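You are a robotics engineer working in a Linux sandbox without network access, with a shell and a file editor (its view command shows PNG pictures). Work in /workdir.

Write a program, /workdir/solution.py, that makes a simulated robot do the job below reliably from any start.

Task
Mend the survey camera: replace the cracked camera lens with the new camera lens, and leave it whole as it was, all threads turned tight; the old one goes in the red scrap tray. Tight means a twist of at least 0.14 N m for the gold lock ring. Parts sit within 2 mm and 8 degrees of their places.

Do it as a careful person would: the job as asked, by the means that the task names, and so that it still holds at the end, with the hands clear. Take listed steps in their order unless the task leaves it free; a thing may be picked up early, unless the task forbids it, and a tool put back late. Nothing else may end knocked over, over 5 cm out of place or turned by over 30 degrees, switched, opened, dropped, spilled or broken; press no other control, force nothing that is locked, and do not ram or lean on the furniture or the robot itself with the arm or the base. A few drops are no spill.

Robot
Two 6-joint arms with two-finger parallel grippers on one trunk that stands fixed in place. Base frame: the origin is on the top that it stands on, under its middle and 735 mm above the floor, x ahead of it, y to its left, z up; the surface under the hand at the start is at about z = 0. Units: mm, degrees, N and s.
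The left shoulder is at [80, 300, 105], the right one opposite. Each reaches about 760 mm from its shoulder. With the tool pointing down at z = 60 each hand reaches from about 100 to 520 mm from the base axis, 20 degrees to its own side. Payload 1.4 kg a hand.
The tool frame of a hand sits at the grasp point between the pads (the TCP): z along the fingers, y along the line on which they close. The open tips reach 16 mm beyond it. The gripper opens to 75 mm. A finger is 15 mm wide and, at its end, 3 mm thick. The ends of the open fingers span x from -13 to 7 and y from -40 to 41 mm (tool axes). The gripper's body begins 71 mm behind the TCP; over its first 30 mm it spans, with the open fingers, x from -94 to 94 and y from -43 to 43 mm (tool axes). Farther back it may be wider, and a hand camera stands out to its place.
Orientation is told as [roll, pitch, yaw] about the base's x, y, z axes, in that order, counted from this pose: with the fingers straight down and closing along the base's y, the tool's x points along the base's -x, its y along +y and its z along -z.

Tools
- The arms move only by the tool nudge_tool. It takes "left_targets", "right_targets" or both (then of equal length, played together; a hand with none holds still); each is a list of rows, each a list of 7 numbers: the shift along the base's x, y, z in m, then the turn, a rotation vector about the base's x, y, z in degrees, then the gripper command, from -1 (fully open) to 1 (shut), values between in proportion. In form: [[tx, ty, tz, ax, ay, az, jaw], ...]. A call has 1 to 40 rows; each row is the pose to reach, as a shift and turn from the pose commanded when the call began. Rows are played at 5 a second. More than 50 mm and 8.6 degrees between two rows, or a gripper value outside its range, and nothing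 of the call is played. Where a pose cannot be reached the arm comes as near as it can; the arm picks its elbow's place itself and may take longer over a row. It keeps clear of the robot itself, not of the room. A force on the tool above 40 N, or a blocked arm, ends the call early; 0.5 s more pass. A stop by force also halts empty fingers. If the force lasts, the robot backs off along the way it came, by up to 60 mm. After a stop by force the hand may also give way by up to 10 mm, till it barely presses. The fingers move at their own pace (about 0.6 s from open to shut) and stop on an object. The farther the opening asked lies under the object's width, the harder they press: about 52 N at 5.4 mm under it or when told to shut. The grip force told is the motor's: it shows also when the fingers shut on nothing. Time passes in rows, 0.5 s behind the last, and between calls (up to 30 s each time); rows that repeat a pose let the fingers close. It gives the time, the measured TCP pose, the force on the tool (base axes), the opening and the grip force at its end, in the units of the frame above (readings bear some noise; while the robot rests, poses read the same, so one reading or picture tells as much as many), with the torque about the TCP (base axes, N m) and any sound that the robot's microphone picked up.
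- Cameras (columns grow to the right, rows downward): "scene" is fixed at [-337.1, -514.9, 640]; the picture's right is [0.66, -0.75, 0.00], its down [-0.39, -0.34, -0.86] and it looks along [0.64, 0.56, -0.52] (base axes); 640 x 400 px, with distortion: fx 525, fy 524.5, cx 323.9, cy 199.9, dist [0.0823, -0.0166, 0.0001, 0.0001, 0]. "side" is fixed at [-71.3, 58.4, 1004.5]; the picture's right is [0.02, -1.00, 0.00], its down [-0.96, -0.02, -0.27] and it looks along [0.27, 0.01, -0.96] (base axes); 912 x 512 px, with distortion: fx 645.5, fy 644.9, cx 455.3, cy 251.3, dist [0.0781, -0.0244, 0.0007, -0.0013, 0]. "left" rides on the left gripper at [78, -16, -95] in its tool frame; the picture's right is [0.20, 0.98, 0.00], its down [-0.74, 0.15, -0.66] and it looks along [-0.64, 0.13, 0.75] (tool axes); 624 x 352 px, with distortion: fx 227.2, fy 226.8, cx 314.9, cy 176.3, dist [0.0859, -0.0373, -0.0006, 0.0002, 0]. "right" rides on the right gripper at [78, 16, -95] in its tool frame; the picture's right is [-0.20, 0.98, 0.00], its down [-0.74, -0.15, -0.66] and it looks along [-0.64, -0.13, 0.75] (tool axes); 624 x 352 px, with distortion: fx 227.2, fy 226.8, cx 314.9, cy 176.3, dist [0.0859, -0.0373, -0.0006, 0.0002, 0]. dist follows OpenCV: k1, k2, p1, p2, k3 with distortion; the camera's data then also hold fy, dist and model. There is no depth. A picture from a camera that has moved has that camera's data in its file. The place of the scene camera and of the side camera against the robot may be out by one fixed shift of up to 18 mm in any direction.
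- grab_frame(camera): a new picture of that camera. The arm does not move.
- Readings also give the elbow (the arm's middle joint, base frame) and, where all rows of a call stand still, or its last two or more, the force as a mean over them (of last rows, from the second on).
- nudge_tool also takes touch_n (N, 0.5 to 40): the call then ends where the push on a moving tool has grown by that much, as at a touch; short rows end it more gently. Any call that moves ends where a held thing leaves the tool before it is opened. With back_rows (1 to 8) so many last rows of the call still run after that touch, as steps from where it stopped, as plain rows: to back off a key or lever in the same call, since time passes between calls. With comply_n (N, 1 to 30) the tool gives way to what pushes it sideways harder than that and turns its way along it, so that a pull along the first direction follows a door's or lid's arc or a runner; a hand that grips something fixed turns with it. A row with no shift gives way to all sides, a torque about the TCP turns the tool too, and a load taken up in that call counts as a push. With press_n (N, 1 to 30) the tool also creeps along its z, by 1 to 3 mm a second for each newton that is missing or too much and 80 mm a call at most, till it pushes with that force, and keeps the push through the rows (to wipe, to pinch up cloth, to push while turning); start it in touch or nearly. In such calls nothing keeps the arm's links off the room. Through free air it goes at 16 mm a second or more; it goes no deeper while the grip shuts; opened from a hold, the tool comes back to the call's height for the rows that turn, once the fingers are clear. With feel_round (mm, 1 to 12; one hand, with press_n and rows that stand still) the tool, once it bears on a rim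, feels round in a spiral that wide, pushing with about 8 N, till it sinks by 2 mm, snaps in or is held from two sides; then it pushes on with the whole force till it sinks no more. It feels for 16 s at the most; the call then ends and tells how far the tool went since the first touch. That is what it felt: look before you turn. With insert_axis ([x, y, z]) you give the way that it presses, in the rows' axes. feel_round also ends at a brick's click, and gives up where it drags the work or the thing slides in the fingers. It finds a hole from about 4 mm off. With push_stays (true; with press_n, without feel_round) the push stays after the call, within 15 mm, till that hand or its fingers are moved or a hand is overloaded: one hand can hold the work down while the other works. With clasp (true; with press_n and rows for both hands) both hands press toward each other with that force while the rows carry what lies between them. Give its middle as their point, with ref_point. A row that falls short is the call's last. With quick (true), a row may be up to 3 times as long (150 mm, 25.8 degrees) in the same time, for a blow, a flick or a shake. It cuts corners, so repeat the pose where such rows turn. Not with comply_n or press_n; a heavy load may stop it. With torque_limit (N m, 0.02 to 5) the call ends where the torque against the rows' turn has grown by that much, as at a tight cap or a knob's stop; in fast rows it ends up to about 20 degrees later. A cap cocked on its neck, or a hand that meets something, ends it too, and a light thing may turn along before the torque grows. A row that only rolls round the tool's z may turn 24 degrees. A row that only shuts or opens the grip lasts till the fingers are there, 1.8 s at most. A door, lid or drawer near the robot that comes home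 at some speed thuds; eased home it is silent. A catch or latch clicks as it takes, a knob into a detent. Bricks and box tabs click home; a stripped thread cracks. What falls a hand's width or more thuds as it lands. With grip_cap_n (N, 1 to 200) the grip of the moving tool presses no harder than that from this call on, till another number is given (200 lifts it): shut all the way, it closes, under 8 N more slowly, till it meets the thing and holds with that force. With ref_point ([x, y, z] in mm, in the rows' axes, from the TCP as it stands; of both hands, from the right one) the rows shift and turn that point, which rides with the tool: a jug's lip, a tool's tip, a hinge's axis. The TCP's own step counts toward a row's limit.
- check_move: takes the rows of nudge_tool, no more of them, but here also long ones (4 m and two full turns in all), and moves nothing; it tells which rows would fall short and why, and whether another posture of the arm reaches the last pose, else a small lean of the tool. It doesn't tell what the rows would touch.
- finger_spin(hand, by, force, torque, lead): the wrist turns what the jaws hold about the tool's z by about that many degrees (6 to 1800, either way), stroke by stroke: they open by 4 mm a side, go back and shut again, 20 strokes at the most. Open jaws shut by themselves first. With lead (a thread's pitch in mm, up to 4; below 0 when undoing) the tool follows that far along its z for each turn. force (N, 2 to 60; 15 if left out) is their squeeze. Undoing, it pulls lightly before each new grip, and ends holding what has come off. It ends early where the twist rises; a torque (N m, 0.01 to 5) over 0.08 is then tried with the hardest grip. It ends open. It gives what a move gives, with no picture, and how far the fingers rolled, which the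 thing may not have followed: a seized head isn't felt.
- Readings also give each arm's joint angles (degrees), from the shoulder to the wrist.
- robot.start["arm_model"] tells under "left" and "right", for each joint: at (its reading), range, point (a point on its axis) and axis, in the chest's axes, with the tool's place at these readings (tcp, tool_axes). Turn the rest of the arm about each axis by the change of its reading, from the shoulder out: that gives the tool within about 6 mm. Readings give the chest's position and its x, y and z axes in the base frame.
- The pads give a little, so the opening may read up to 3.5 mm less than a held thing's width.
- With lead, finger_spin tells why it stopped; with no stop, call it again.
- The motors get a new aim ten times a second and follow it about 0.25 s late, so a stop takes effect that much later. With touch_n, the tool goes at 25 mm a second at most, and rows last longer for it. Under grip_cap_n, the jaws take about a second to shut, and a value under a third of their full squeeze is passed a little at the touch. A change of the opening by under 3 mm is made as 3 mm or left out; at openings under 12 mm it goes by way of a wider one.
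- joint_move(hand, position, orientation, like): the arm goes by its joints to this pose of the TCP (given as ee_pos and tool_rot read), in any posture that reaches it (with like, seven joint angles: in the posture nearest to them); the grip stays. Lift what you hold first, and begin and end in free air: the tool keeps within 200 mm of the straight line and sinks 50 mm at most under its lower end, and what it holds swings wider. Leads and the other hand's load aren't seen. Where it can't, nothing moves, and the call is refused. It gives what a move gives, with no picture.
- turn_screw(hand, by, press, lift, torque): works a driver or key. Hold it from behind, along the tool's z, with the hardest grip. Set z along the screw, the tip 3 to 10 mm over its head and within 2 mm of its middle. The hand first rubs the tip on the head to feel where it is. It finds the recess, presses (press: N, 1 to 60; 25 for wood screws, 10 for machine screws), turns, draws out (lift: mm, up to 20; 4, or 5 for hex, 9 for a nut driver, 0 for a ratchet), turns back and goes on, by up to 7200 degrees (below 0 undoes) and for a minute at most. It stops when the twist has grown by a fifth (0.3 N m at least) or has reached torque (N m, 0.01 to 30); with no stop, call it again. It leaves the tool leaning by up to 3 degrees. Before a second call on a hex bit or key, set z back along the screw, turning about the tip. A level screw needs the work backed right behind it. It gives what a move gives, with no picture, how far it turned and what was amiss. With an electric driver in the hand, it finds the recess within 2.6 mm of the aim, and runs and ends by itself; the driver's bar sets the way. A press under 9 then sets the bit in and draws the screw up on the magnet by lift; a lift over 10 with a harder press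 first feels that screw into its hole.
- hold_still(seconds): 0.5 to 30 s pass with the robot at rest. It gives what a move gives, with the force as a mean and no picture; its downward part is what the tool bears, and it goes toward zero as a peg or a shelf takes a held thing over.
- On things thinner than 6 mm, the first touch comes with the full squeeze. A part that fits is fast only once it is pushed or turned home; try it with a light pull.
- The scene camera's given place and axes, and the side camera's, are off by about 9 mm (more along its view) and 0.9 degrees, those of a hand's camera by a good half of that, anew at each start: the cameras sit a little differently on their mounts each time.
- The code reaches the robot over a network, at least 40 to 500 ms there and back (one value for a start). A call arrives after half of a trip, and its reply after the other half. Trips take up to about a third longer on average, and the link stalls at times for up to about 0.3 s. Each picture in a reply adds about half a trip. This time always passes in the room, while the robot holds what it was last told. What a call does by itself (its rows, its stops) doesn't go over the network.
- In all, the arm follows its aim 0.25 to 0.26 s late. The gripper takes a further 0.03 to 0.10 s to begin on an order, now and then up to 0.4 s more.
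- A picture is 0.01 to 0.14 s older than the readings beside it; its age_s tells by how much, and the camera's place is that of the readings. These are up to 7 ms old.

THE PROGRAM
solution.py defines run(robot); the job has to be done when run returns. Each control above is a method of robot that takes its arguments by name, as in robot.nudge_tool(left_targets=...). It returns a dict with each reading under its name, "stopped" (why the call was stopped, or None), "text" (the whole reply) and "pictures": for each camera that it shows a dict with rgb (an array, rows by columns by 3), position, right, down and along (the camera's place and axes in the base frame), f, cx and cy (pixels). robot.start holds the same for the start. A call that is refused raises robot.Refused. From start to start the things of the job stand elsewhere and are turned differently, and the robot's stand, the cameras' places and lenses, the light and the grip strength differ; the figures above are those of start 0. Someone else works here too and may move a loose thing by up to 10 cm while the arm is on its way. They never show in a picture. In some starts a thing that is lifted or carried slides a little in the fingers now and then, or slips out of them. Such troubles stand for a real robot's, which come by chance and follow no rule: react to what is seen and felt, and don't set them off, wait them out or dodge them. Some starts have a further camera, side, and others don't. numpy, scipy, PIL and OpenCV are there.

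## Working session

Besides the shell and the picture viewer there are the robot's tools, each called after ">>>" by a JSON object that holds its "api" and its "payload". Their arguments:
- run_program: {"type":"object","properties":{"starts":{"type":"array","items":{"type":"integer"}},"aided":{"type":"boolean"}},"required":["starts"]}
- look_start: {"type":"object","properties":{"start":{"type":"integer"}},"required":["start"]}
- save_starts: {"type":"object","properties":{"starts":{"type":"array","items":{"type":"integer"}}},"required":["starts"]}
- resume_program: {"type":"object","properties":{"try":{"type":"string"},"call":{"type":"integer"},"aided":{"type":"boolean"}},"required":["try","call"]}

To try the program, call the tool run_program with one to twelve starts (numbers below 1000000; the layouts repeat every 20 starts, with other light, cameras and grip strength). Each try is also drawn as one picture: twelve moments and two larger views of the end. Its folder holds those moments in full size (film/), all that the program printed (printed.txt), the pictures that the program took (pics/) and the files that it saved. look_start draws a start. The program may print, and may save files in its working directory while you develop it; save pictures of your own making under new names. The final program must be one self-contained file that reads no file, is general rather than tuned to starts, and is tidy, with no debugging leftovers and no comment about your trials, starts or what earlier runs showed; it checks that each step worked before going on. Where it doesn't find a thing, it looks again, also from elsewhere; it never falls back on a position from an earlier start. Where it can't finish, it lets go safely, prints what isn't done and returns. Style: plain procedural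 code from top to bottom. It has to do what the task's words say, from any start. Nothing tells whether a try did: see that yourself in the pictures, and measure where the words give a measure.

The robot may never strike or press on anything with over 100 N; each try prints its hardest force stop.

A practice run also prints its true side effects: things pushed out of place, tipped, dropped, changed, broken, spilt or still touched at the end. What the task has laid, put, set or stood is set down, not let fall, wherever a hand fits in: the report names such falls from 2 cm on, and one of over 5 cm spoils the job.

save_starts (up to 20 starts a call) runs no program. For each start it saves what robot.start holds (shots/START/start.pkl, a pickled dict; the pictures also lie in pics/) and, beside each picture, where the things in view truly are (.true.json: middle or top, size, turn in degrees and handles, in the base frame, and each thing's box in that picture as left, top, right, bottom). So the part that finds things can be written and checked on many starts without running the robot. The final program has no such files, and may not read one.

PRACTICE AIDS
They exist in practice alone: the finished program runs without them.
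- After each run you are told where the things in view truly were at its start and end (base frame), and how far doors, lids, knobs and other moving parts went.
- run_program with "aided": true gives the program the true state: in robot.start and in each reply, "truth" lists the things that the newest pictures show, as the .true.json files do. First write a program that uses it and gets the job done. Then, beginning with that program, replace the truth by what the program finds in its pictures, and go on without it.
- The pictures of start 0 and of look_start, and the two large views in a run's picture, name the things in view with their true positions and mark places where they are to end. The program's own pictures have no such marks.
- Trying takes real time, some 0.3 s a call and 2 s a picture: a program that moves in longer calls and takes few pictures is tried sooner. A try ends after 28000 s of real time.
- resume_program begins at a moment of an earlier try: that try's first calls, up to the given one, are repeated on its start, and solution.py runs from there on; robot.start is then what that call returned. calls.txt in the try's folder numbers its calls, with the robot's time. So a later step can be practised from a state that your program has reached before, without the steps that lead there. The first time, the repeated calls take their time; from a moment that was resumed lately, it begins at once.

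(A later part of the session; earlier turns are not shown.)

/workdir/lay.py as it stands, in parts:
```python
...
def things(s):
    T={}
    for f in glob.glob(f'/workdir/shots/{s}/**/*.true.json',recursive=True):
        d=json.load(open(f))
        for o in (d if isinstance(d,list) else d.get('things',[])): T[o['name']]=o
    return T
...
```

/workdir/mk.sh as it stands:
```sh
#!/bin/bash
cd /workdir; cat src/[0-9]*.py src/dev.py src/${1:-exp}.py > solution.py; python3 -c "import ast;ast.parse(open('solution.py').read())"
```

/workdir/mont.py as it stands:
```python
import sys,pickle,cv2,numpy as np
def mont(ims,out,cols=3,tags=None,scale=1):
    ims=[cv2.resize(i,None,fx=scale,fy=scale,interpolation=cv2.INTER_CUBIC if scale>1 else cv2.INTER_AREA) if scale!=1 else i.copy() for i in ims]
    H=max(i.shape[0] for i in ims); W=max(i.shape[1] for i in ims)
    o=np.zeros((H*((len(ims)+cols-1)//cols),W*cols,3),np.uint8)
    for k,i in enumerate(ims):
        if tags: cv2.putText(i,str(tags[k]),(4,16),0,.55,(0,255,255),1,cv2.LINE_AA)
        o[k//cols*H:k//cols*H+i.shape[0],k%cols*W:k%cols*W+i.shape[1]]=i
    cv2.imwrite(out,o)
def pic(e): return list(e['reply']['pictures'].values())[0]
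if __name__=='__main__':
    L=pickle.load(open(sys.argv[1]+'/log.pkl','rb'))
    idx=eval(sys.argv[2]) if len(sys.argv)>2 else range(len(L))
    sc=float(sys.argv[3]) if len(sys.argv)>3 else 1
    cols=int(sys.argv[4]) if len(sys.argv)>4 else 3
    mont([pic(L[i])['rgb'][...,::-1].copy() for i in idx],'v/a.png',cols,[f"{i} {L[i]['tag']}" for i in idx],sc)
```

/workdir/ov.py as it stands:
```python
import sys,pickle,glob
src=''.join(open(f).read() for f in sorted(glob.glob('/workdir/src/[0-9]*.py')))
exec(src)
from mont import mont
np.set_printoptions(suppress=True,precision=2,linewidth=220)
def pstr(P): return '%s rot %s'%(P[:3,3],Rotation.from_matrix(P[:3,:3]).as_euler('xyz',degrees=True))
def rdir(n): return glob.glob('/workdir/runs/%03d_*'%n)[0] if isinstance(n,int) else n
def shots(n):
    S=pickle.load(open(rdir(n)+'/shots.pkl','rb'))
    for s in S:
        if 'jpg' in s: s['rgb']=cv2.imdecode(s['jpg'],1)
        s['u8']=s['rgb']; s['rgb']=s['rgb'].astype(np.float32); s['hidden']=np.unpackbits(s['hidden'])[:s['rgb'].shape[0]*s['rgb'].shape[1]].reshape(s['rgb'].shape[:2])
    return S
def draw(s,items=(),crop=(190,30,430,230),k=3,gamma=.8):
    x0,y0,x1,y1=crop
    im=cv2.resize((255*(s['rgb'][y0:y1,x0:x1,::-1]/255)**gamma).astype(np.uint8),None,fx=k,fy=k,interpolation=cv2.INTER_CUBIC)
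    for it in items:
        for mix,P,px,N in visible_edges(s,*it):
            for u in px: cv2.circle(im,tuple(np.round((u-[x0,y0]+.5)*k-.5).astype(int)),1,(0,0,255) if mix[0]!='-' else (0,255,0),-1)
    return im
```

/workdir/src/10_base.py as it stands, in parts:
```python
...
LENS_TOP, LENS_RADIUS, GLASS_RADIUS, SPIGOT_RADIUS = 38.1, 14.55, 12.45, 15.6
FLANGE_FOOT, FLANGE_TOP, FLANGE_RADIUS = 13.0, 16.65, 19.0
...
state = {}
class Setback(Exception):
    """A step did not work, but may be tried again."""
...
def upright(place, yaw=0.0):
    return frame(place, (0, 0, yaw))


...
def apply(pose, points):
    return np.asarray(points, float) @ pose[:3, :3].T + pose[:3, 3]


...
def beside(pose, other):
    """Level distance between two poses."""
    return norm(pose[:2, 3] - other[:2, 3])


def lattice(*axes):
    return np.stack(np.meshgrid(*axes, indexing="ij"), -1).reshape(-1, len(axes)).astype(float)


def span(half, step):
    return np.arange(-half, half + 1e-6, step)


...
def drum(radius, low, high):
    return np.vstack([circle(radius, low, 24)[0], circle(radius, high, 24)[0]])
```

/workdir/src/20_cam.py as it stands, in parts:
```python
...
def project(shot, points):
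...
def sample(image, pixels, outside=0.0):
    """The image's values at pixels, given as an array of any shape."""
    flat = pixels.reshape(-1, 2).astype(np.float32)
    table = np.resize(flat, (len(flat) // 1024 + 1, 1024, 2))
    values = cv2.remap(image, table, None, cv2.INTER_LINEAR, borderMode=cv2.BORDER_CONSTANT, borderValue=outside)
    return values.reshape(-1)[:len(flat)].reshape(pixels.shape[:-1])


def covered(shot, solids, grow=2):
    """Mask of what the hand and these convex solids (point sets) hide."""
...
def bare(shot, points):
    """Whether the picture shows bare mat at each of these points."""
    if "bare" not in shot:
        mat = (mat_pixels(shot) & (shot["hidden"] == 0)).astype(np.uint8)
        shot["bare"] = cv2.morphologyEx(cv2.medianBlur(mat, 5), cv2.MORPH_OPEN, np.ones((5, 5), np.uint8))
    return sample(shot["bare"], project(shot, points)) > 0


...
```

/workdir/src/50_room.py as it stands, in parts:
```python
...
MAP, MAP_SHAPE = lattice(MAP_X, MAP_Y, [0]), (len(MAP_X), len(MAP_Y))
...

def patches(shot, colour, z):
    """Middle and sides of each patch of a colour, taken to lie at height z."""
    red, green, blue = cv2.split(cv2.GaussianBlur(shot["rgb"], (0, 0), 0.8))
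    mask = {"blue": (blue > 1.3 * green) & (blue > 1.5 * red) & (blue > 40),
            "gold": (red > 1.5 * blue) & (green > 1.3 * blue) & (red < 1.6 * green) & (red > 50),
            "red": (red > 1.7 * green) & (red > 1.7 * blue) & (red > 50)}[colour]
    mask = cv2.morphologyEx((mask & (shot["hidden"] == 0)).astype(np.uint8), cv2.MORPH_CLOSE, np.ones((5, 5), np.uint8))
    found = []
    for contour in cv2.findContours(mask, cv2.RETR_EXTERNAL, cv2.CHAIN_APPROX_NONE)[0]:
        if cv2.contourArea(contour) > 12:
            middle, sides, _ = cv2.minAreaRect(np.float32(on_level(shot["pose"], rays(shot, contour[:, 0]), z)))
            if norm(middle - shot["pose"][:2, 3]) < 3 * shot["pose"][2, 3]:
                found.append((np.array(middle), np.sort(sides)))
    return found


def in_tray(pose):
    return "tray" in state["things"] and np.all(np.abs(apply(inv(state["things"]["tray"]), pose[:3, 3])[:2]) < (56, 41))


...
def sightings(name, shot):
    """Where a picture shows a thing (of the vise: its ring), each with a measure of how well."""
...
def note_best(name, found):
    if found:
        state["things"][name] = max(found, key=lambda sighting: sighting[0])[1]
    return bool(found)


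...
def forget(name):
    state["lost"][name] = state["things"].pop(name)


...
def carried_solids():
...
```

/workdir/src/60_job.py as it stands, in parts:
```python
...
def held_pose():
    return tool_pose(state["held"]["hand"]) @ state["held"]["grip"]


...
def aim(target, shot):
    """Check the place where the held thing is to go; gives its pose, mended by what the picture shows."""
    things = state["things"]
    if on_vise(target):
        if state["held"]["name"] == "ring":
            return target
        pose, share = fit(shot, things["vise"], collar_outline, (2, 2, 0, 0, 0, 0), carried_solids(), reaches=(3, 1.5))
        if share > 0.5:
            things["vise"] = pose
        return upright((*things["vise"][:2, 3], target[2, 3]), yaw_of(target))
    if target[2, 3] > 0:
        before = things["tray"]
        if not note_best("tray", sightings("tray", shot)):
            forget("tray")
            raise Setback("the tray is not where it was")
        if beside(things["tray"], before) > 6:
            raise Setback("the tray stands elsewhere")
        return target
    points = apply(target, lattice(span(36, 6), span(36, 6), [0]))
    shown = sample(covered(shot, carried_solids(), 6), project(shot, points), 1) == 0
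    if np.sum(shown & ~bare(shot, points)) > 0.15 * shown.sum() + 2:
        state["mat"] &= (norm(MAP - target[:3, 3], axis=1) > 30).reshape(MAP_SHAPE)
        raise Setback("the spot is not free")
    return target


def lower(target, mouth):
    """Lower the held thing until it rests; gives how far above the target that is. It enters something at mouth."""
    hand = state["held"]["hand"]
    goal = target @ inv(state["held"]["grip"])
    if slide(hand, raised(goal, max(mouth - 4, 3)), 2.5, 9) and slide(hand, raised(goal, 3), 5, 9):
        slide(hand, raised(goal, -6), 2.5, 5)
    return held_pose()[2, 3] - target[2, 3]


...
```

>>> {"api": "run_program", "payload": {"starts": [4,6,8,10,15,16,17,18,19], "aided": true}}

```text
start 4: the program ran to its end; ended at 678 s after 385 calls; force stops 0; side effects: none; picture: runs/018_start4/film.png
truly, at the start (base frame, mm): new camera lens middle [238.0, 47.0, 20.0], turned 61.0 degrees; gold lock ring middle [330.0, 0.0, 79.0], turned -90.0 degrees; cracked camera lens middle [330.0, 0.0, 83.0], turned -90.0 degrees; optic scrap top [300.0, -235.0, 4.0], turned -94.0 degrees; red scrap tray middle [300.0, -235.0, 15.0], turned -94.0 degrees; red motor arm middle [670.0, -320.0, 25.0], turned 170.0 degrees; black cell carrier middle [570.0, -520.0, 49.0], turned -100.0 degrees; leaflet middle [588.0, -41.0, 133.0], turned -106.0 degrees
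truly, at the end (base frame, mm): new camera lens middle [330.0, 0.0, 83.0], turned -91.0 degrees; gold lock ring middle [330.0, 0.0, 79.0], turned 177.0 degrees; cracked camera lens middle [307.0, -236.0, 24.0], turned -119.0 degrees; optic scrap top [300.0, -235.0, 4.0], turned -94.0 degrees; red scrap tray middle [300.0, -235.0, 15.0], turned -94.0 degrees; black cell carrier middle [570.0, -520.0, 49.0], turned -100.0 degrees; red motor arm middle [670.0, -320.0, 25.0], turned 170.0 degrees
cpu 16 thread 18 setbacks []

start 6: the program ran to its end; ended at 705 s after 362 calls; force stops 0; side effects: none; picture: runs/018_start6/film.png
truly, at the start (base frame, mm): new camera lens middle [316.0, 100.0, 20.0], turned 109.0 degrees; gold lock ring middle [280.0, -50.0, 79.0], turned -90.0 degrees; cracked camera lens middle [280.0, -50.0, 83.0], turned -90.0 degrees; optic scrap top [250.0, -285.0, 4.0], turned -94.0 degrees; red scrap tray middle [250.0, -285.0, 15.0], turned -94.0 degrees; red motor arm middle [620.0, -370.0, 25.0], turned 170.0 degrees; leaflet middle [555.0, 64.0, 133.0], turned -84.0 degrees; black cell carrier middle [520.0, -570.0, 49.0], turned -100.0 degrees
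truly, at the end (base frame, mm): new camera lens middle [280.0, -50.0, 83.0], turned -90.0 degrees; gold lock ring middle [280.0, -50.0, 79.0], turned 62.0 degrees; cracked camera lens middle [258.0, -285.0, 24.0], turned -130.0 degrees; optic scrap top [250.0, -285.0, 4.0], turned -94.0 degrees; red scrap tray middle [250.0, -285.0, 15.0], turned -94.0 degrees; black cell carrier middle [520.0, -570.0, 49.0], turned -100.0 degrees; red motor arm middle [620.0, -370.0, 25.0], turned 170.0 degrees
cpu 14 thread 4 setbacks []

start 8: the program ran to its end; ended at 594 s after 430 calls; force stops 0; side effects: optic cracked is still touched; picture: runs/018_start8/film.png
truly, at the start (base frame, mm): new camera lens middle [269.0, 199.0, 20.0], turned 62.0 degrees; gold lock ring middle [380.0, 0.0, 79.0], turned -90.0 degrees; cracked camera lens middle [380.0, 0.0, 83.0], turned -90.0 degrees; optic scrap top [350.0, -235.0, 4.0], turned -94.0 degrees; red scrap tray middle [350.0, -235.0, 15.0], turned -94.0 degrees; leaflet middle [555.0, 46.0, 133.0], turned -97.0 degrees; red motor arm middle [720.0, -320.0, 25.0], turned 170.0 degrees; black cell carrier middle [620.0, -520.0, 49.0], turned -100.0 degrees
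truly, at the end (base frame, mm): new camera lens middle [269.0, 199.0, 20.0], turned 62.0 degrees; gold lock ring middle [121.0, -81.0, 7.0], turned -163.0 degrees; cracked camera lens middle [336.0, -257.0, 79.0], turned -121.0 degrees; optic scrap top [350.0, -235.0, 4.0], turned -94.0 degrees; red scrap tray middle [350.0, -235.0, 15.0], turned -94.0 degrees; leaflet middle [555.0, 46.0, 133.0], turned -97.0 degrees; red motor arm middle [720.0, -320.0, 25.0], turned 170.0 degrees; black cell carrier middle [620.0, -520.0, 49.0], turned -100.0 degrees
FAILED the old lens could not be brought to its place
cpu 58 thread 1309 setbacks ["the tray is not where it was')", "the tray is not where it was')", "the tray is not where it was')", "the tray is not where it was')", "the tray is not where it was')", "the tray is not where it was')"]

start 10: the program ran to its end; ended at 665 s after 375 calls; force stops 0; side effects: none; picture: runs/018_start10/film.png
truly, at the start (base frame, mm): new camera lens middle [148.0, 182.0, 20.0], turned 124.0 degrees; gold lock ring middle [230.0, 0.0, 79.0], turned -90.0 degrees; cracked camera lens middle [230.0, 0.0, 83.0], turned -90.0 degrees; optic scrap top [200.0, -235.0, 4.0], turned -94.0 degrees; red motor arm middle [570.0, -320.0, 25.0], turned 170.0 degrees; red scrap tray middle [200.0, -235.0, 15.0], turned -94.0 degrees; black cell carrier middle [470.0, -520.0, 49.0], turned -100.0 degrees; leaflet middle [543.0, 70.0, 133.0], turned -92.0 degrees
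truly, at the end (base frame, mm): new camera lens middle [230.0, 0.0, 83.0], turned -90.0 degrees; gold lock ring middle [230.0, 0.0, 79.0], turned 169.0 degrees; cracked camera lens middle [209.0, -214.0, 24.0], turned 170.0 degrees; optic scrap top [200.0, -235.0, 4.0], turned -94.0 degrees; red scrap tray middle [200.0, -235.0, 15.0], turned -94.0 degrees; black cell carrier middle [470.0, -520.0, 49.0], turned -100.0 degrees; red motor arm middle [570.0, -320.0, 25.0], turned 170.0 degrees
cpu 15 thread 15 setbacks ["the new lens is turned another way')"]

start 15: the program ran to its end; ended at 1111 s after 725 calls; force stops 0; side effects: optic ring is still touched; picture: runs/018_start15/film.png
truly, at the start (base frame, mm): new camera lens middle [106.0, 19.0, 20.0], turned 42.0 degrees; gold lock ring middle [230.0, 0.0, 79.0], turned -90.0 degrees; cracked camera lens middle [230.0, 0.0, 83.0], turned -90.0 degrees; optic scrap top [200.0, -235.0, 4.0], turned -94.0 degrees; red scrap tray middle [200.0, -235.0, 15.0], turned -94.0 degrees; red motor arm middle [570.0, -320.0, 25.0], turned 170.0 degrees; black cell carrier middle [470.0, -520.0, 49.0], turned -100.0 degrees; leaflet middle [472.0, -34.0, 133.0], turned -96.0 degrees
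truly, at the end (base frame, mm): new camera lens middle [230.0, 0.0, 83.0], turned -90.0 degrees; gold lock ring middle [230.0, 0.0, 107.0], turned 62.0 degrees; cracked camera lens middle [208.0, -215.0, 24.0], turned -16.0 degrees; optic scrap top [199.0, -238.0, 4.0], turned -92.0 degrees; red scrap tray middle [199.0, -238.0, 15.0], turned -92.0 degrees; leaflet middle [472.0, -34.0, 133.0], turned -96.0 degrees; black cell carrier middle [470.0, -520.0, 49.0], turned -100.0 degrees; red motor arm middle [570.0, -320.0, 25.0], turned 170.0 degrees
FAILED the ring could not be brought to its place
cpu 32 thread 1304 setbacks ['stopped in row 6 (right hand): the he', "the new lens is turned another way')", 'the ring does not go down to its plac', 'the ring does not go down to its plac', 'the ring does not go down to its plac', 'the ring does not go down to its plac']

start 16: the program ran to its end; ended at 820 s after 433 calls; force stops 0; side effects: none; picture: runs/018_start16/film.png
truly, at the start (base frame, mm): new camera lens middle [544.0, 215.0, 20.0], turned 117.0 degrees; gold lock ring middle [380.0, 100.0, 79.0], turned -90.0 degrees; cracked camera lens middle [380.0, 100.0, 83.0], turned -90.0 degrees; optic scrap top [350.0, -135.0, 4.0], turned -94.0 degrees; red scrap tray middle [350.0, -135.0, 15.0], turned -94.0 degrees; black cell carrier middle [620.0, -420.0, 49.0], turned -100.0 degrees; leaflet middle [699.0, 168.0, 133.0], turned -94.0 degrees; red motor arm middle [720.0, -220.0, 25.0], turned 170.0 degrees
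truly, at the end (base frame, mm): new camera lens middle [380.0, 100.0, 83.0], turned -91.0 degrees; gold lock ring middle [380.0, 100.0, 79.0], turned 98.0 degrees; cracked camera lens middle [343.0, -112.0, 24.0], turned -120.0 degrees; optic scrap top [350.0, -135.0, 4.0], turned -94.0 degrees; red scrap tray middle [350.0, -135.0, 15.0], turned -94.0 degrees; black cell carrier middle [620.0, -420.0, 49.0], turned -100.0 degrees
cpu 18 thread 3 setbacks []

start 17: the program ran to its end; ended at 652 s after 377 calls; force stops 0; side effects: none; picture: runs/018_start17/film.png
truly, at the start (base frame, mm): new camera lens middle [183.0, 118.0, 20.0], turned 108.0 degrees; gold lock ring middle [230.0, 0.0, 79.0], turned -90.0 degrees; cracked camera lens middle [230.0, 0.0, 83.0], turned -90.0 degrees; optic scrap top [200.0, -235.0, 4.0], turned -94.0 degrees; red motor arm middle [570.0, -320.0, 25.0], turned 170.0 degrees; red scrap tray middle [200.0, -235.0, 15.0], turned -94.0 degrees; black cell carrier middle [470.0, -520.0, 49.0], turned -100.0 degrees; leaflet middle [513.0, -27.0, 133.0], turned -87.0 degrees
truly, at the end (base frame, mm): new camera lens middle [230.0, 0.0, 83.0], turned -90.0 degrees; gold lock ring middle [230.0, 0.0, 79.0], turned 148.0 degrees; cracked camera lens middle [209.0, -214.0, 24.0], turned 180.0 degrees; optic scrap top [200.0, -235.0, 4.0], turned -94.0 degrees; red scrap tray middle [200.0, -235.0, 15.0], turned -94.0 degrees; black cell carrier middle [470.0, -520.0, 49.0], turned -100.0 degrees; red motor arm middle [570.0, -320.0, 25.0], turned 170.0 degrees
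cpu 15 thread 12 setbacks ["the new lens is not where it was') sh"]

start 18: the program ran to its end; ended at 685 s after 385 calls; force stops 0; side effects: none; picture: runs/018_start18/film.png
truly, at the start (base frame, mm): new camera lens middle [315.0, 183.0, 20.0], turned -171.0 degrees; gold lock ring middle [280.0, 0.0, 79.0], turned -90.0 degrees; cracked camera lens middle [280.0, 0.0, 83.0], turned -90.0 degrees; optic scrap top [250.0, -235.0, 4.0], turned -94.0 degrees; red scrap tray middle [250.0, -235.0, 15.0], turned -94.0 degrees; red motor arm middle [620.0, -320.0, 25.0], turned 170.0 degrees; black cell carrier middle [520.0, -520.0, 49.0], turned -100.0 degrees; leaflet middle [587.0, -36.0, 133.0], turned -83.0 degrees
truly, at the end (base frame, mm): new camera lens middle [280.0, 0.0, 83.0], turned -91.0 degrees; gold lock ring middle [280.0, 0.0, 79.0], turned 97.0 degrees; cracked camera lens middle [248.0, -236.0, 24.0], turned -119.0 degrees; optic scrap top [250.0, -235.0, 4.0], turned -94.0 degrees; red scrap tray middle [250.0, -235.0, 15.0], turned -94.0 degrees; black cell carrier middle [520.0, -520.0, 49.0], turned -100.0 degrees; red motor arm middle [620.0, -320.0, 25.0], turned 170.0 degrees
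cpu 15 thread 18 setbacks []

start 19: the program ran to its end; ended at 698 s after 366 calls; force stops 0; side effects: none; picture: runs/018_start19/film.png
truly, at the start (base frame, mm): new camera lens middle [380.0, -128.0, 20.0], turned 156.0 degrees; gold lock ring middle [280.0, -50.0, 79.0], turned -90.0 degrees; cracked camera lens middle [280.0, -50.0, 83.0], turned -90.0 degrees; optic scrap top [250.0, -285.0, 4.0], turned -94.0 degrees; red scrap tray middle [250.0, -285.0, 15.0], turned -94.0 degrees; red motor arm middle [620.0, -370.0, 25.0], turned 170.0 degrees; leaflet middle [564.0, -83.0, 133.0], turned -103.0 degrees; black cell carrier middle [520.0, -570.0, 49.0], turned -100.0 degrees
truly, at the end (base frame, mm): new camera lens middle [280.0, -50.0, 83.0], turned -89.0 degrees; gold lock ring middle [280.0, -50.0, 79.0], turned 65.0 degrees; cracked camera lens middle [256.0, -286.0, 24.0], turned -129.0 degrees; optic scrap top [250.0, -285.0, 4.0], turned -94.0 degrees; red scrap tray middle [250.0, -285.0, 15.0], turned -94.0 degrees; black cell carrier middle [520.0, -570.0, 49.0], turned -100.0 degrees; red motor arm middle [620.0, -370.0, 25.0], turned 170.0 degrees
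cpu 14 thread 1 setbacks []
```

```bash
cd /workdir; grep -n -v "\.move" runs/018_start8/log.txt | grep -A14 "bring old lens" | cut -c1-230; grep -n -v "\.move" runs/018_start8/log.txt | grep -B8 -A24 -m1 "EXC" | cut -c1-230
```

```text
189: 154 bring old lens tray_places
190: 154   find old lens
191: 154   find tray
192: 154   plan_carry old lens ([ 348.   -236.97    4.  ], [ 356.98 -237.6     4.  ], [ 339.02 -236.33    4.  ], [ 346.44 -258.91    4.  ], [ 355.42 -259.55    4.  ]) None -> ((1, 3, 4), <[ 337.5 -258.3    4. ] y150.0 t0.0>, True)
193: 156   take old lens (1, 3, 4)
195: 159     look 21 right sure <[376.9  -3.4 143.4] y39.8 t24.7> jump (1.47, 0.39) F [-4.4 -2.4 -2.8] gap 49.8 gold[121, -81, 7] y-163 t0 crack[380, 0, 83] y-90 t0 new[269, 199, 20] y62 t0
196: 159     refit old lens shot 4 3 -> <[379.5  -0.4  62. ] y-180.0 t0.0> share 0.72
197: 159     mark_yaw shot <[379.5  -0.4  62. ] y-180.0 t0.0> -> (178.39, 45.96)
202: 164     look 22 right sure <[377.   -5.5 100.7] y39.9 t23.3> jump (2.02, 0.29) F [3.7 4.5 1. ] gap 49.8 gold[121, -81, 7] y-163 t0 crack[380, 0, 83] y-90 t0 new[269, 199, 20] y62 t0
203: 164     refit old lens shot 3 3 -> <[380.9  -0.4  62.3] y-180.0 t0.0> share 0.34
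204: 164     mark_yaw shot <[380.9  -0.4  62.3] y-180.0 t0.0> -> (176.87, 15.01)
208: 168     look 23 right sure <[378.4  -1.9 101.8] y40.1 t24.5> jump (0.54, 0.37) F [ 0.1 -0.5 -0.5] gap 28.8 gold[121, -81, 7] y-163 t0 crack[380, 0, 83] y-90 t1 new[269, 199, 20] y62 t0
213: 172     slide right <[378.4  -1.9 123.8] y40.1 t24.5> 6 16 -> True
214: 173     look 24 right sure <[378.   -1.8 125.8] y40.2 t24.7> jump (1.15, 0.12) F [-3.7 -3.6 -2.5] gap 28.8 gold[121, -81, 7] y-163 t0 crack[380, 0, 106] y-90 t0 new[269, 199, 20] y62 t0
215: 173     grip change [ 1.2 -0.  -0.9 -0.   1.5 -0. ] 0.46
216: 173   find tray
217: 173   plan_carry old lens ([ 348.   -236.97    4.  ], [ 356.98 -237.6     4.  ], [ 339.02 -236.33    4.  ], [ 346.44 -258.91    4.  ], [ 355.42 -259.55    4.  ]) None -> ((1, 3, 4), <[ 337.5 -258.3    4. ] y148.2 t0.0>, True)
218: 174   put <[ 337.5 -258.3    4. ] y148.2 t0.0>
220: 176     look 25 right sure <[ 330.8 -259.8  140.6] y9.6 t24.5> jump (2.54, 0.26) F [2.4 0.6 1.1] gap 28.8 gold[121, -81, 7] y-163 t0 crack[333, -258, 120] y-120 t0 new[269, 199, 20] y62 t0
221: 176     grip change [-0.7 -0.2  0.8  0.  -1.   0. ] 0.65
222: 176     aim <[ 337.5 -258.3    4. ] y148.2 t0.0> shot -> <[ 337.5 -258.3    4. ] y148.2 t0.0>
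224: 178     look 26 right sure <[ 333.9 -259.6   80. ] y9.7 t24.5> jump (1.74, 0.50) F [2.6 1.  0.5] gap 28.8 gold[121, -81, 7] y-163 t0 crack[336, -258, 60] y-120 t0 new[269, 199, 20] y62 t0
225: 178     grip change [ 0. -0.  0.  0. -0.  0.] 0.67
226: 178     EXC aim Setback('the tray is not where it was')
227: 178   recover
231: 181     slide right <[ 333.9 -259.6  100. ] y9.7 t24.5> 7 20 -> True
232: 181   find tray
233: 181     view [ 348.16 -236.61]
235: 184       look 27 right sure <[ 348.2 -237.6  140.5] y19.5 t12.0> jump (0.95, 0.19) F [-3.3 -0.7 -2.6] gap 28.8 gold[121, -81, 7] y-163 t0 crack[346, -237, 121] y-110 t13 new[269, 199, 20] y62 t0
236: 184      -> shot
237: 184   plan_carry old lens ([ 348.33 -236.86    4.  ], [ 357.31 -237.52    4.  ], [ 339.36 -236.21    4.  ], [ 346.74 -258.81    4.  ], [ 355.71 -259.46    4.  ]) None -> ((1, 3, 4), <[ 337.8 -258.2    4. ] y148.2 t0.0>, True)
238: 185   put <[ 337.8 -258.2    4. ] y148.2 t0.0>
240: 187     look 28 right sure <[ 332.  -253.4  139.7] y12.0 t23.7> jump (2.93, 0.44) F [2.2 1.3 0.5] gap 28.8 gold[121, -81, 7] y-163 t0 crack[334, -252, 119] y-118 t1 new[269, 199, 20] y62 t0
241: 187     grip change [ 0.  0. -0. -0.  0. -0.] 0.65
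242: 187     aim <[ 337.8 -258.2    4. ] y148.2 t0.0> shot -> <[ 337.8 -258.2    4. ] y148.2 t0.0>
244: 189     look 29 right sure <[ 334.  -259.5   78.9] y9.7 t24.5> jump (1.00, 0.31) F [ 1.5 -0.6  1.3] gap 28.8 gold[121, -81, 7] y-163 t0 crack[336, -258, 60] y-120 t1 new[269, 199, 20] y62 t0
245: 189     grip change [ 0. -0. -0.  0. -0.  0.] 0.67
246: 189     EXC aim Setback('the tray is not where it was')
247: 189   recover
252: 193     slide right <[ 334.  -259.5   98.9] y9.7 t24.5> 7 20 -> True
253: 193   find tray
254: 193     view [ 348.33 -236.54]
256: 196       look 30 right sure <[ 348.4 -241.4  142. ] y19.4 t12.2> jump (1.91, 0.35) F [-3.2 -1.6 -2.2] gap 28.8 gold[121, -81, 7] y-163 t0 crack[347, -241, 122] y-110 t12 new[269, 199, 20] y62 t0
257: 196      -> shot
258: 196   plan_carry old lens ([ 348.31 -236.8     4.  ], [ 357.28 -237.45    4.  ], [ 339.33 -236.15    4.  ], [ 346.72 -258.74    4.  ], [ 355.7  -259.39    4.  ]) None -> ((1, 3, 4), <[ 337.7 -258.1    4. ] y148.2 t0.0>, True)
259: 197   put <[ 337.7 -258.1    4. ] y148.2 t0.0>
261: 199     look 31 right sure <[ 332.5 -257.8  140. ] y11.4 t23.7> jump (1.62, 0.39) F [3.4 1.6 1. ] gap 28.8 gold[121, -81, 7] y-163 t0 crack[334, -256, 119] y-118 t1 new[269, 199, 20] y62 t0
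262: 199     grip change [-0.1 -0.   0.2  0.  -0.1  0. ] 0.65
```

```bash
cd /workdir; grep -n -v "\.move" runs/018_start15/log.txt | grep -B12 -A40 -m1 "EXC" | cut -c1-250
```

```text
130: 111   take ring (1, 1, 8)
132: 113     look 14 right sure <[230.   -3.1 143.2] y79.7 t8.2> jump (1.50, 0.34) F [-2.4 -3.1 -2.1] gap 68.2 gold[230, 0, 82] y133 t0 crack[230, 0, 83] y-89 t0 new[106, 19, 20] y42 t0
133: 113     refit ring shot 4 3 -> <[229.9  -0.5  74.2] y-0.0 t0.0> share 0.82
138: 118     look 15 right sure <[230.2  -2.5  94. ] y80.1 t7.8> jump (1.31, 0.10) F [1.7 3.7 1.2] gap 68.2 gold[230, 0, 82] y133 t0 crack[230, 0, 83] y-89 t0 new[106, 19, 20] y42 t0
139: 118     refit ring shot 3 3 -> <[229.8  -0.7  74.5] y-0.0 t0.0> share 0.68
141: 120     look 16 right sure <[229.6  -2.8  93. ] y80.1 t8.0> jump (0.32, 0.10) F [0.8 1.5 0. ] gap 49.0 gold[230, 0, 82] y133 t0 crack[230, 0, 83] y-89 t0 new[106, 19, 20] y42 t0
149: 127     slide right <[229.6  -2.8 127. ] y80.1 t8.0> 6 16 -> True
150: 128     look 17 right sure <[229.9  -3.1 127.1] y80.1 t8.0> jump (0.27, 0.13) F [-1.7 -1.9 -1.9] gap 49.0 gold[231, 0, 116] y133 t0 crack[230, 0, 83] y-88 t0 new[106, 19, 20] y42 t0
151: 128     grip change [-0.4  0.  -1.2 -0.  -0.  -0. ] 0.79
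152: 128   plan_carry ring ([300. 180.   0.], [320. 280.   0.], [ 320. -360.    0.], [320. 380.   0.], [100. -60.   0.]) None -> ((1, 1, 8), <[ 320. -360.    0.] y-90.0 t0.0>, True)
153: 129   put <[ 320. -360.    0.] y-90.0 t0.0>
154: 130     !! nudge_tool stopped in row 6 (right hand): the held thing left the tool; the commanded pose is now the measured one
156: 130     EXC put Setback('stopped in row 6 (right hand): the held thing left the tool; the commanded pose is now the measured one')
157: 130   recover
159: 131   find ring
160: 131     view [219.85 -72.85]
162: 134       look 18 right sure <[217.3 -73.2 139.1] y60.7 t11.3> jump (1.37, 0.17) F [1.6 2.7 0.8] gap 49.5 gold[107, -118, 7] y-7 t180 crack[230, 0, 83] y-88 t0 new[106, 19, 20] y42 t0
163: 134      -> shot
164: 134     view [240.   0.]
166: 137       look 19 right sure <[242.3  -0.2 142.8] y59.7 t12.9> jump (2.13, 0.42) F [-2.5 -2.9 -2. ] gap 49.5 gold[107, -118, 7] y-7 t180 crack[230, 0, 83] y-88 t0 new[106, 19, 20] y42 t0
167: 137      -> shot
168: 137     view [ 240. -160.]
170: 140       look 20 right sure <[ 238.6 -160.7  138.4] y39.5 t11.5> jump (1.87, 0.35) F [1.9 2.  1.1] gap 49.5 gold[107, -118, 7] y-7 t180 crack[230, 0, 83] y-88 t0 new[106, 19, 20] y42 t0
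171: 140      -> shot
172: 140     view [329.85 -72.85]
174: 143       look 21 right sure <[332.7 -74.5 143.6] y40.2 t12.4> jump (3.07, 0.49) F [-3.  -2.3 -2.3] gap 49.5 gold[107, -118, 7] y-7 t180 crack[230, 0, 83] y-88 t0 new[106, 19, 20] y42 t0
175: 143      -> shot
176: 143     view [109.85 -72.85]
178: 146       look 22 right sure <[107.9 -72.  136.3] y79.2 t11.9> jump (3.11, 0.35) F [1.6 2.3 2.5] gap 49.5 gold[107, -118, 7] y-7 t180 crack[230, 0, 83] y-88 t0 new[106, 19, 20] y42 t0
179: 146      -> shot
180: 146   plan_carry ring ([300. 180.   0.], [320. 280.   0.], [ 320. -360.    0.], [320. 380.   0.], [ 300. -160.    0.]) None -> ((0, 1, 26), <[260. 480.   0.] y140.0 t0.0>, True)
181: 146   park right
183: 150   take ring (0, 1, 26)
185: 154     look 23 left sure <[ 108.9 -120.   138.7] y-99.6 t11.6> jump (2.22, 0.64) F [-0.2  4.  -1.9] gap 68.0 gold[107, -118, 7] y-7 t180 crack[230, 0, 83] y-88 t0 new[106, 19, 20] y42 t0
186: 154     refit ring shot 12 0 -> <[ 107.1 -119.1    0. ] y-0.0 t0.0> share 0.79
188: 156     look 24 left sure <[ 108.1 -112.1   53.3] y-100.0 t7.5> jump (2.17, 0.14) F [-0.7  1.8  0.8] gap 68.0 gold[107, -118, 7] y-7 t180 crack[230, 0, 83] y-88 t0 new[106, 19, 20] y42 t0
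189: 156     refit ring shot 5 0 -> <[ 107.2 -118.7    0. ] y-0.0 t0.0> share 0.78
194: 161     look 25 left sure <[ 107.9 -117.7   24. ] y-100.1 t8.7> jump (1.20, 0.24) F [0.5 0.4 1.7] gap 68.0 gold[107, -118, 7] y-7 t180 crack[230, 0, 83] y-88 t0 new[106, 19, 20] y42 t0
195: 161     refit ring shot 3 0 -> <[ 107.  -118.7    0. ] y-0.0 t0.0> share 0.78
200: 166     look 26 left sure <[ 108.3 -117.6   18.2] y-99.7 t7.9> jump (1.08, 0.23) F [ 0.4 -2.3  0.6] gap 49.1 gold[108, -119, 8] y-7 t180 crack[230, 0, 83] y-88 t0 new[106, 19, 20] y42 t0
205: 170     slide left <[ 108.3 -117.6   52.2] y-99.7 t7.9> 12 16 -> True
206: 171     look 27 left sure <[ 108.1 -117.    51.6] y-99.6 t7.6> jump (0.47, 0.14) F [ 0.7 -2.  -1.7] gap 49.1 gold[108, -118, 41] y-7 t180 crack[230, 0, 83] y-88 t0 new[106, 19, 20] y42 t0
207: 171     grip change [-0.9  0.  -1.1  0.  -0.8  0. ] 0.69
208: 171   plan_carry ring ([300. 180.   0.], [320. 280.   0.], [ 320. -360.    0.], [320. 380.   0.], [100. -80.   0.]) None -> ((0, 1, 26), <[320. 380.   0.] y120.0 t0.0>, True)
209: 172   put <[320. 380.   0.] y120.0 t0.0>
211: 175     look 28 left sure <[316.5 379.5 145.4] y19.7 t6.8> jump (2.42, 0.31) F [3.5 1.4 1.3] gap 49.0 gold[317, 380, 135] y116 t179 crack[230, 0, 83] y-88 t0 new[106, 19, 20] y42 t0
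212: 175     grip change [ 1.  -0.   0.6  0.  -0.2  0. ] 0.74
213: 175     aim <[320. 380.   0.] y120.0 t0.0> shot -> <[320. 380.   0.] y120.0 t0.0>
215: 177     look 29 left sure <[320.4 381.8  54.4] y20.3 t7.6> jump (2.02, 0.30) F [-0.3  0.4  1.1] gap 49.0 gold[321, 383, 44] y116 t180 crack[230, 0, 83] y-88 t0 new[106, 19, 20] y42 t0
216: 177     grip change [ 0.3 -0.1 -0.6 -0.   0.4 -0. ] 0.76
217: 177     aim <[320. 380.   0.] y120.0 t0.0> shot -> <[320. 380.   0.] y120.0 t0.0>
220: 179     lower <[320. 380.   0.] y120.0 t0.0> 0
223: 181       slide left <[319.8 380.   20.8] y20.1 t7.6> 2.50 9 -> True
```

```bash
cd /workdir; cat > t15.py <<'E'
from ov import *
S=shots('runs/018_start15')
last=None
for i,s in enumerate(S):
    for o in s['truth'] or []:
        if o['name']=='red scrap tray':
            c=(tuple(o['centre']),o['yaw'])
            if c!=last: print(i,s['n'],c); last=c
mont([draw(S[i],crop=(160,0,480,240),k=2) for i in (18,22,23,24,25,27)],'v/a.png',3,[18,22,23,24,25,27])
E
python3 t15.py; grep -h "grip change" runs/01[678]_*/log.txt | awk '{gsub(/[\[\]]/," "); if ($4*$4+$6*$6>9) print}' | head -20; grep -n "EXC\|!!" runs/018_start15/log.txt | cut -c1-150 | head -12
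```

```text
0 2 ((200.0, -235.0, 15.0), -94.0)
18 134 ((199.0, -238.0, 15.0), -92.0)
 205     grip change   4.4   0.58 -4.4  -0.37  1.45  0.11  0.38
 164     grip change   3.96  1.1  -3.74 -0.82  1.65  0.25  0.38
 225     grip change   6.2   1.21 -6.13 -0.03  2.83 -0.01  0.63
 197     grip change   5.45  1.03 -4.82 -1.23  2.51  0.17  0.55
 237     grip change   6.53 -1.67 -5.79  2.19  3.59 -0.32  0.72
 199     grip change   2.49  0.33 -2.59 -0.61  0.31  0.    0.85
 203     grip change  -4.57 -1.77  1.92  2.37 -4.28 -0.04  0.65
 206     grip change  -3.97 -1.26  1.54  1.66 -3.83 -0.04  0.58
 223     grip change  -4.9  -1.55  2.26  2.05 -4.27 -0.04  0.62
 228     grip change   4.46  0.35 -4.18 -0.67  1.41  0.01  0.73
 243     grip change  -4.1  -1.68  1.76  2.31 -3.7  -0.03  0.56
 247     grip change   4.88  0.51 -4.43 -0.88  1.71  0.02  0.76
 262     grip change  -4.54 -1.4   1.93  1.74 -4.3  -0.04  0.61
 282     grip change  -3.95 -1.7   2.45  2.33 -4.4  -0.04  0.64
 287     grip change  -3.95 -1.2   2.28  1.49 -4.73 -0.05  0.67
 300     grip change  -3.96 -1.08  2.38  1.36 -4.58 -0.05  0.62
 305     grip change  -3.9  -1.28  2.39  1.75 -4.37 -0.04  0.65
 318     grip change  -4.1  -1.71  2.48  2.19 -4.7  -0.04  0.66
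 321     grip change  -3.86 -1.19  2.3   1.55 -4.55 -0.05  0.67
 335     grip change  -3.98 -1.77  2.39  2.37 -4.54 -0.04  0.65
154: 130     !! nudge_tool stopped in row 6 (right hand): the held thing left the tool; the commanded pose is now the measured one
156: 130     EXC put Setback('stopped in row 6 (right hand): the held thing left the tool; the commanded pose is now the measured one')
295: 224     EXC take Setback('the new lens is turned another way')
406: 300     EXC put Setback('the ring does not go down to its place')
439: 321     EXC put Setback('the ring does not go down to its place')
468: 339     EXC put Setback('the ring does not go down to its place')
537: 383     EXC put Setback('the ring does not go down to its place')
572: 405     EXC put Setback('the ring does not go down to its place')
607: 428     EXC put Setback('the ring does not go down to its place')
692: 486     EXC put Setback('the ring does not go down to its place')
724: 506     EXC put Setback('the ring does not go down to its place')
757: 527     EXC put Setback('the ring does not go down to its place')
```

View /workdir/v/a.png

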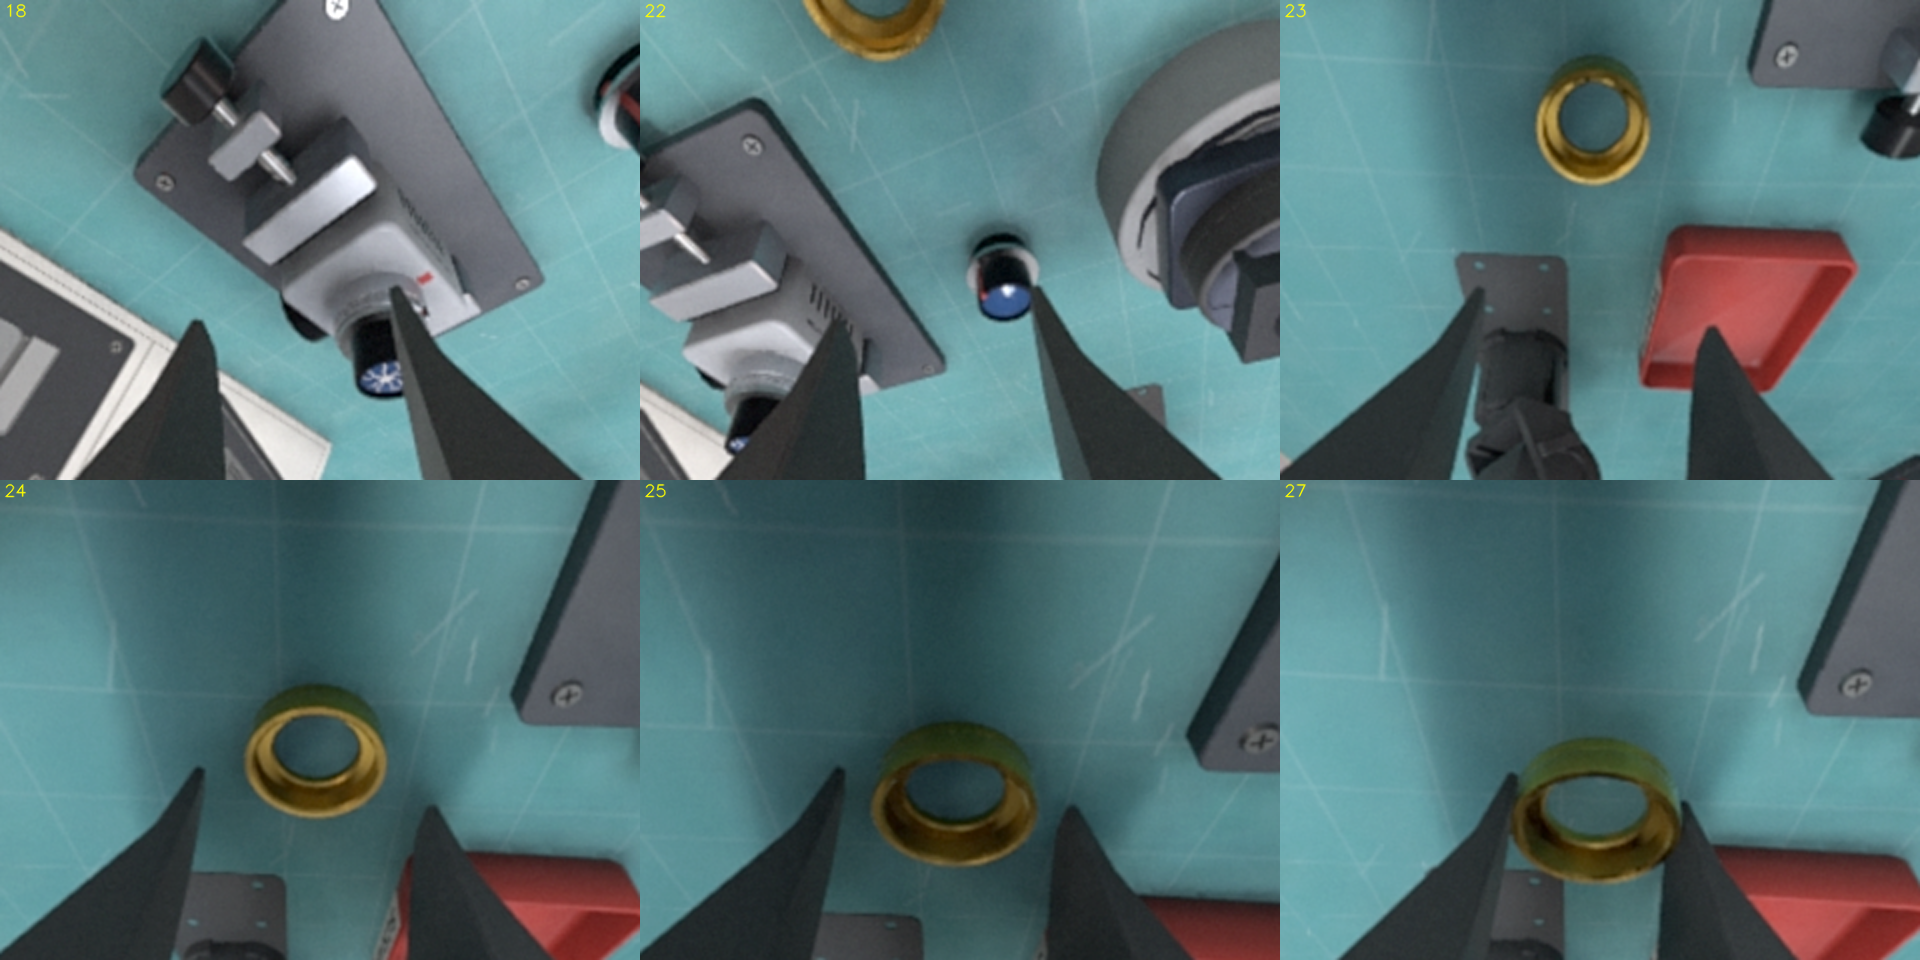

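```bash
cd /workdir; python3 - <<'E'
p='src/60_job.py'; s=open(p).read()
old=s[s.index("    if target[2, 3] > 0:\n        before"):s.index("def lower(")]
new='''    points = apply(target, lattice(span(24, 4), span(24, 4), [0]) * (1 if in_tray(target) else 1.5))
    shown = sample(covered(shot, carried_solids(), 6), project(shot, points), 1) == 0
    if in_tray(target):
        before, red = things["tray"], sample(coloured(shot, "red"), project(shot, points)) > 0
        if np.sum(shown & ~red) > 0.3 * shown.sum() + 2:
            forget("tray")
            raise Setback("the tray is not where it was")
        if held_pose()[2, 3] > 70 and note_best("tray", sightings("tray", shot)) and beside(things["tray"], before) > 6:
            raise Setback("the tray stands elsewhere")
    elif np.sum(shown & ~bare(shot, points)) > 0.15 * shown.sum() + 2:
        state["mat"] &= (norm(MAP - target[:3, 3], axis=1) > 30).reshape(MAP_SHAPE)
        raise Setback("the spot is not free")
    return target


'''
s=s.replace(old,new); open(p,'w').write(s)
p='src/50_room.py'; s=open(p).read()
old=s[s.index("def patches("):s.index("        if cv2.contourArea(contour) > 12:")]
new='''def coloured(shot, colour):
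    """Mask of the pixels that have a colour."""
    red, green, blue = cv2.split(cv2.GaussianBlur(shot["rgb"], (0, 0), 0.8))
    mask = {"blue": (blue > 1.3 * green) & (blue > 1.5 * red) & (blue > 40),
            "gold": (red > 1.5 * blue) & (green > 1.3 * blue) & (red < 1.6 * green) & (red > 50),
            "red": (red > 1.7 * green) & (red > 1.7 * blue) & (red > 50)}[colour]
    return cv2.morphologyEx((mask & (shot["hidden"] == 0)).astype(np.uint8), cv2.MORPH_CLOSE, np.ones((5, 5), np.uint8))


def patches(shot, colour, z):
    """Middle and sides of each patch of a colour, taken to lie at height z."""
    found = []
    for contour in cv2.findContours(coloured(shot, colour), cv2.RETR_EXTERNAL, cv2.CHAIN_APPROX_NONE)[0]:
'''
s=s.replace(old,new); open(p,'w').write(s)
E
cat > t16.py <<'E'
from ov import *
# red share round tray targets in earlier runs
for r in sorted(glob.glob('runs/01[678]_*')):
    S=shots(r); out=[]
    for i,s in enumerate(S):
        h=s['held']
        if h and h['name']=='old lens' and 'tray' in s['things']:
            P=s['tool']@h['grip']; state.update(things=s['things'])
            if in_tray(P) and len(out)<2:
                t=upright((*P[:2,3],4)); pts=apply(t,lattice(span(24,4),span(24,4),[0]))
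                sol=[apply(P, drum(SPIGOT_RADIUS, 0, LENS_TOP)), apply(P, drum(FLANGE_RADIUS, FLANGE_FOOT, FLANGE_TOP))]
                shown=sample(covered(s,sol,6),project(s,pts),1)==0; red=sample(coloured(s,'red'),project(s,pts))>0
                out.append((int(P[2,3]),int(shown.sum()),int((shown&~red).sum())))
    print(r[5:],out,end='; ')
E
python3 t16.py
```

```text
016_start1 [(97, 169, 0), (39, 127, 0)]; 016_start2 [(94, 169, 0), (41, 137, 0)]; 016_start3 [(100, 169, 0), (34, 119, 0)]; 016_start4 []; 016_start5 [(101, 169, 0), (39, 109, 0)]; 016_start6 [(104, 169, 0), (39, 109, 0)]; 017_start10 [(102, 169, 0), (37, 109, 0)]; 017_start11 [(100, 169, 43), (98, 169, 70)]; 017_start12 [(100, 169, 57), (40, 119, 74)]; 017_start13 [(99, 169, 0), (40, 127, 0)]; 017_start14 [(99, 169, 0), (40, 117, 0)]; 017_start7 [(102, 163, 0), (39, 101, 0)]; 017_start8 [(99, 129, 0), (40, 148, 5)]; 017_start9 [(99, 159, 0), (40, 102, 0)]; 018_start10 [(101, 169, 0), (38, 114, 0)]; 018_start15 [(103, 167, 0), (39, 98, 0)]; 018_start16 [(107, 103, 0), (35, 119, 0)]; 018_start17 [(100, 169, 0), (39, 112, 0)]; 018_start18 [(100, 169, 0), (40, 113, 0)]; 018_start19 [(101, 169, 0), (40, 110, 0)]; 018_start4 [(101, 169, 0), (39, 131, 0)]; 018_start6 [(103, 169, 0), (40, 109, 0)]; 018_start8 [(101, 109, 0), (40, 152, 3)]; 
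```

```bash
cd /workdir; sed -i "s/red=sample(coloured(s,'red'),project(s,pts))>0/v=sample(channel(s,'red'),project(s,pts)); red=v>15/; s/int((shown&~red).sum())))/int((shown\&~red).sum()),int(np.percentile(v[shown],10))))/" t16.py; python3 t16.py
```

```text
016_start1 [(97, 169, 0, 71), (39, 127, 0, 63)]; 016_start2 [(94, 169, 0, 112), (41, 137, 0, 94)]; 016_start3 [(100, 169, 0, 73), (34, 119, 0, 53)]; 016_start4 []; 016_start5 [(101, 169, 0, 77), (39, 109, 0, 70)]; 016_start6 [(104, 169, 0, 93), (39, 109, 0, 84)]; 017_start10 [(102, 169, 0, 72), (37, 109, 0, 70)]; 017_start11 [(100, 169, 39, -31), (98, 169, 66, -36)]; 017_start12 [(100, 169, 54, -37), (40, 119, 74, -38)]; 017_start13 [(99, 169, 0, 95), (40, 127, 0, 75)]; 017_start14 [(99, 169, 0, 93), (40, 117, 0, 72)]; 017_start7 [(102, 163, 0, 57), (39, 101, 0, 56)]; 017_start8 [(99, 129, 0, 82), (40, 148, 1, 54)]; 017_start9 [(99, 159, 0, 73), (40, 102, 0, 54)]; 018_start10 [(101, 169, 0, 77), (38, 114, 0, 70)]; 018_start15 [(103, 167, 0, 77), (39, 98, 0, 76)]; 018_start16 [(107, 103, 0, 64), (35, 119, 0, 45)]; 018_start17 [(100, 169, 0, 104), (39, 112, 0, 90)]; 018_start18 [(100, 169, 0, 101), (40, 113, 0, 88)]; 018_start19 [(101, 169, 0, 87), (40, 110, 0, 74)]; 018_start4 [(101, 169, 0, 96), (39, 131, 0, 77)]; 018_start6 [(103, 169, 0, 93), (40, 109, 0, 87)]; 018_start8 [(101, 109, 0, 78), (40, 152, 1, 56)]; 
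```

```bash
cd /workdir; sed -i 's/sample(coloured(shot, "red"), project(shot, points)) > 0/sample(channel(shot, "red"), project(shot, points)) > 15/; s/np.sum(shown & ~red) > 0.3 \* shown.sum() + 2/np.sum(shown \& ~red) > 0.15 * shown.sum() + 2/' src/60_job.py; grep -n "red)" src/60_job.py; ./mk.sh
```

```text
174:        if np.sum(shown & ~red) > 0.15 * shown.sum() + 2:
```

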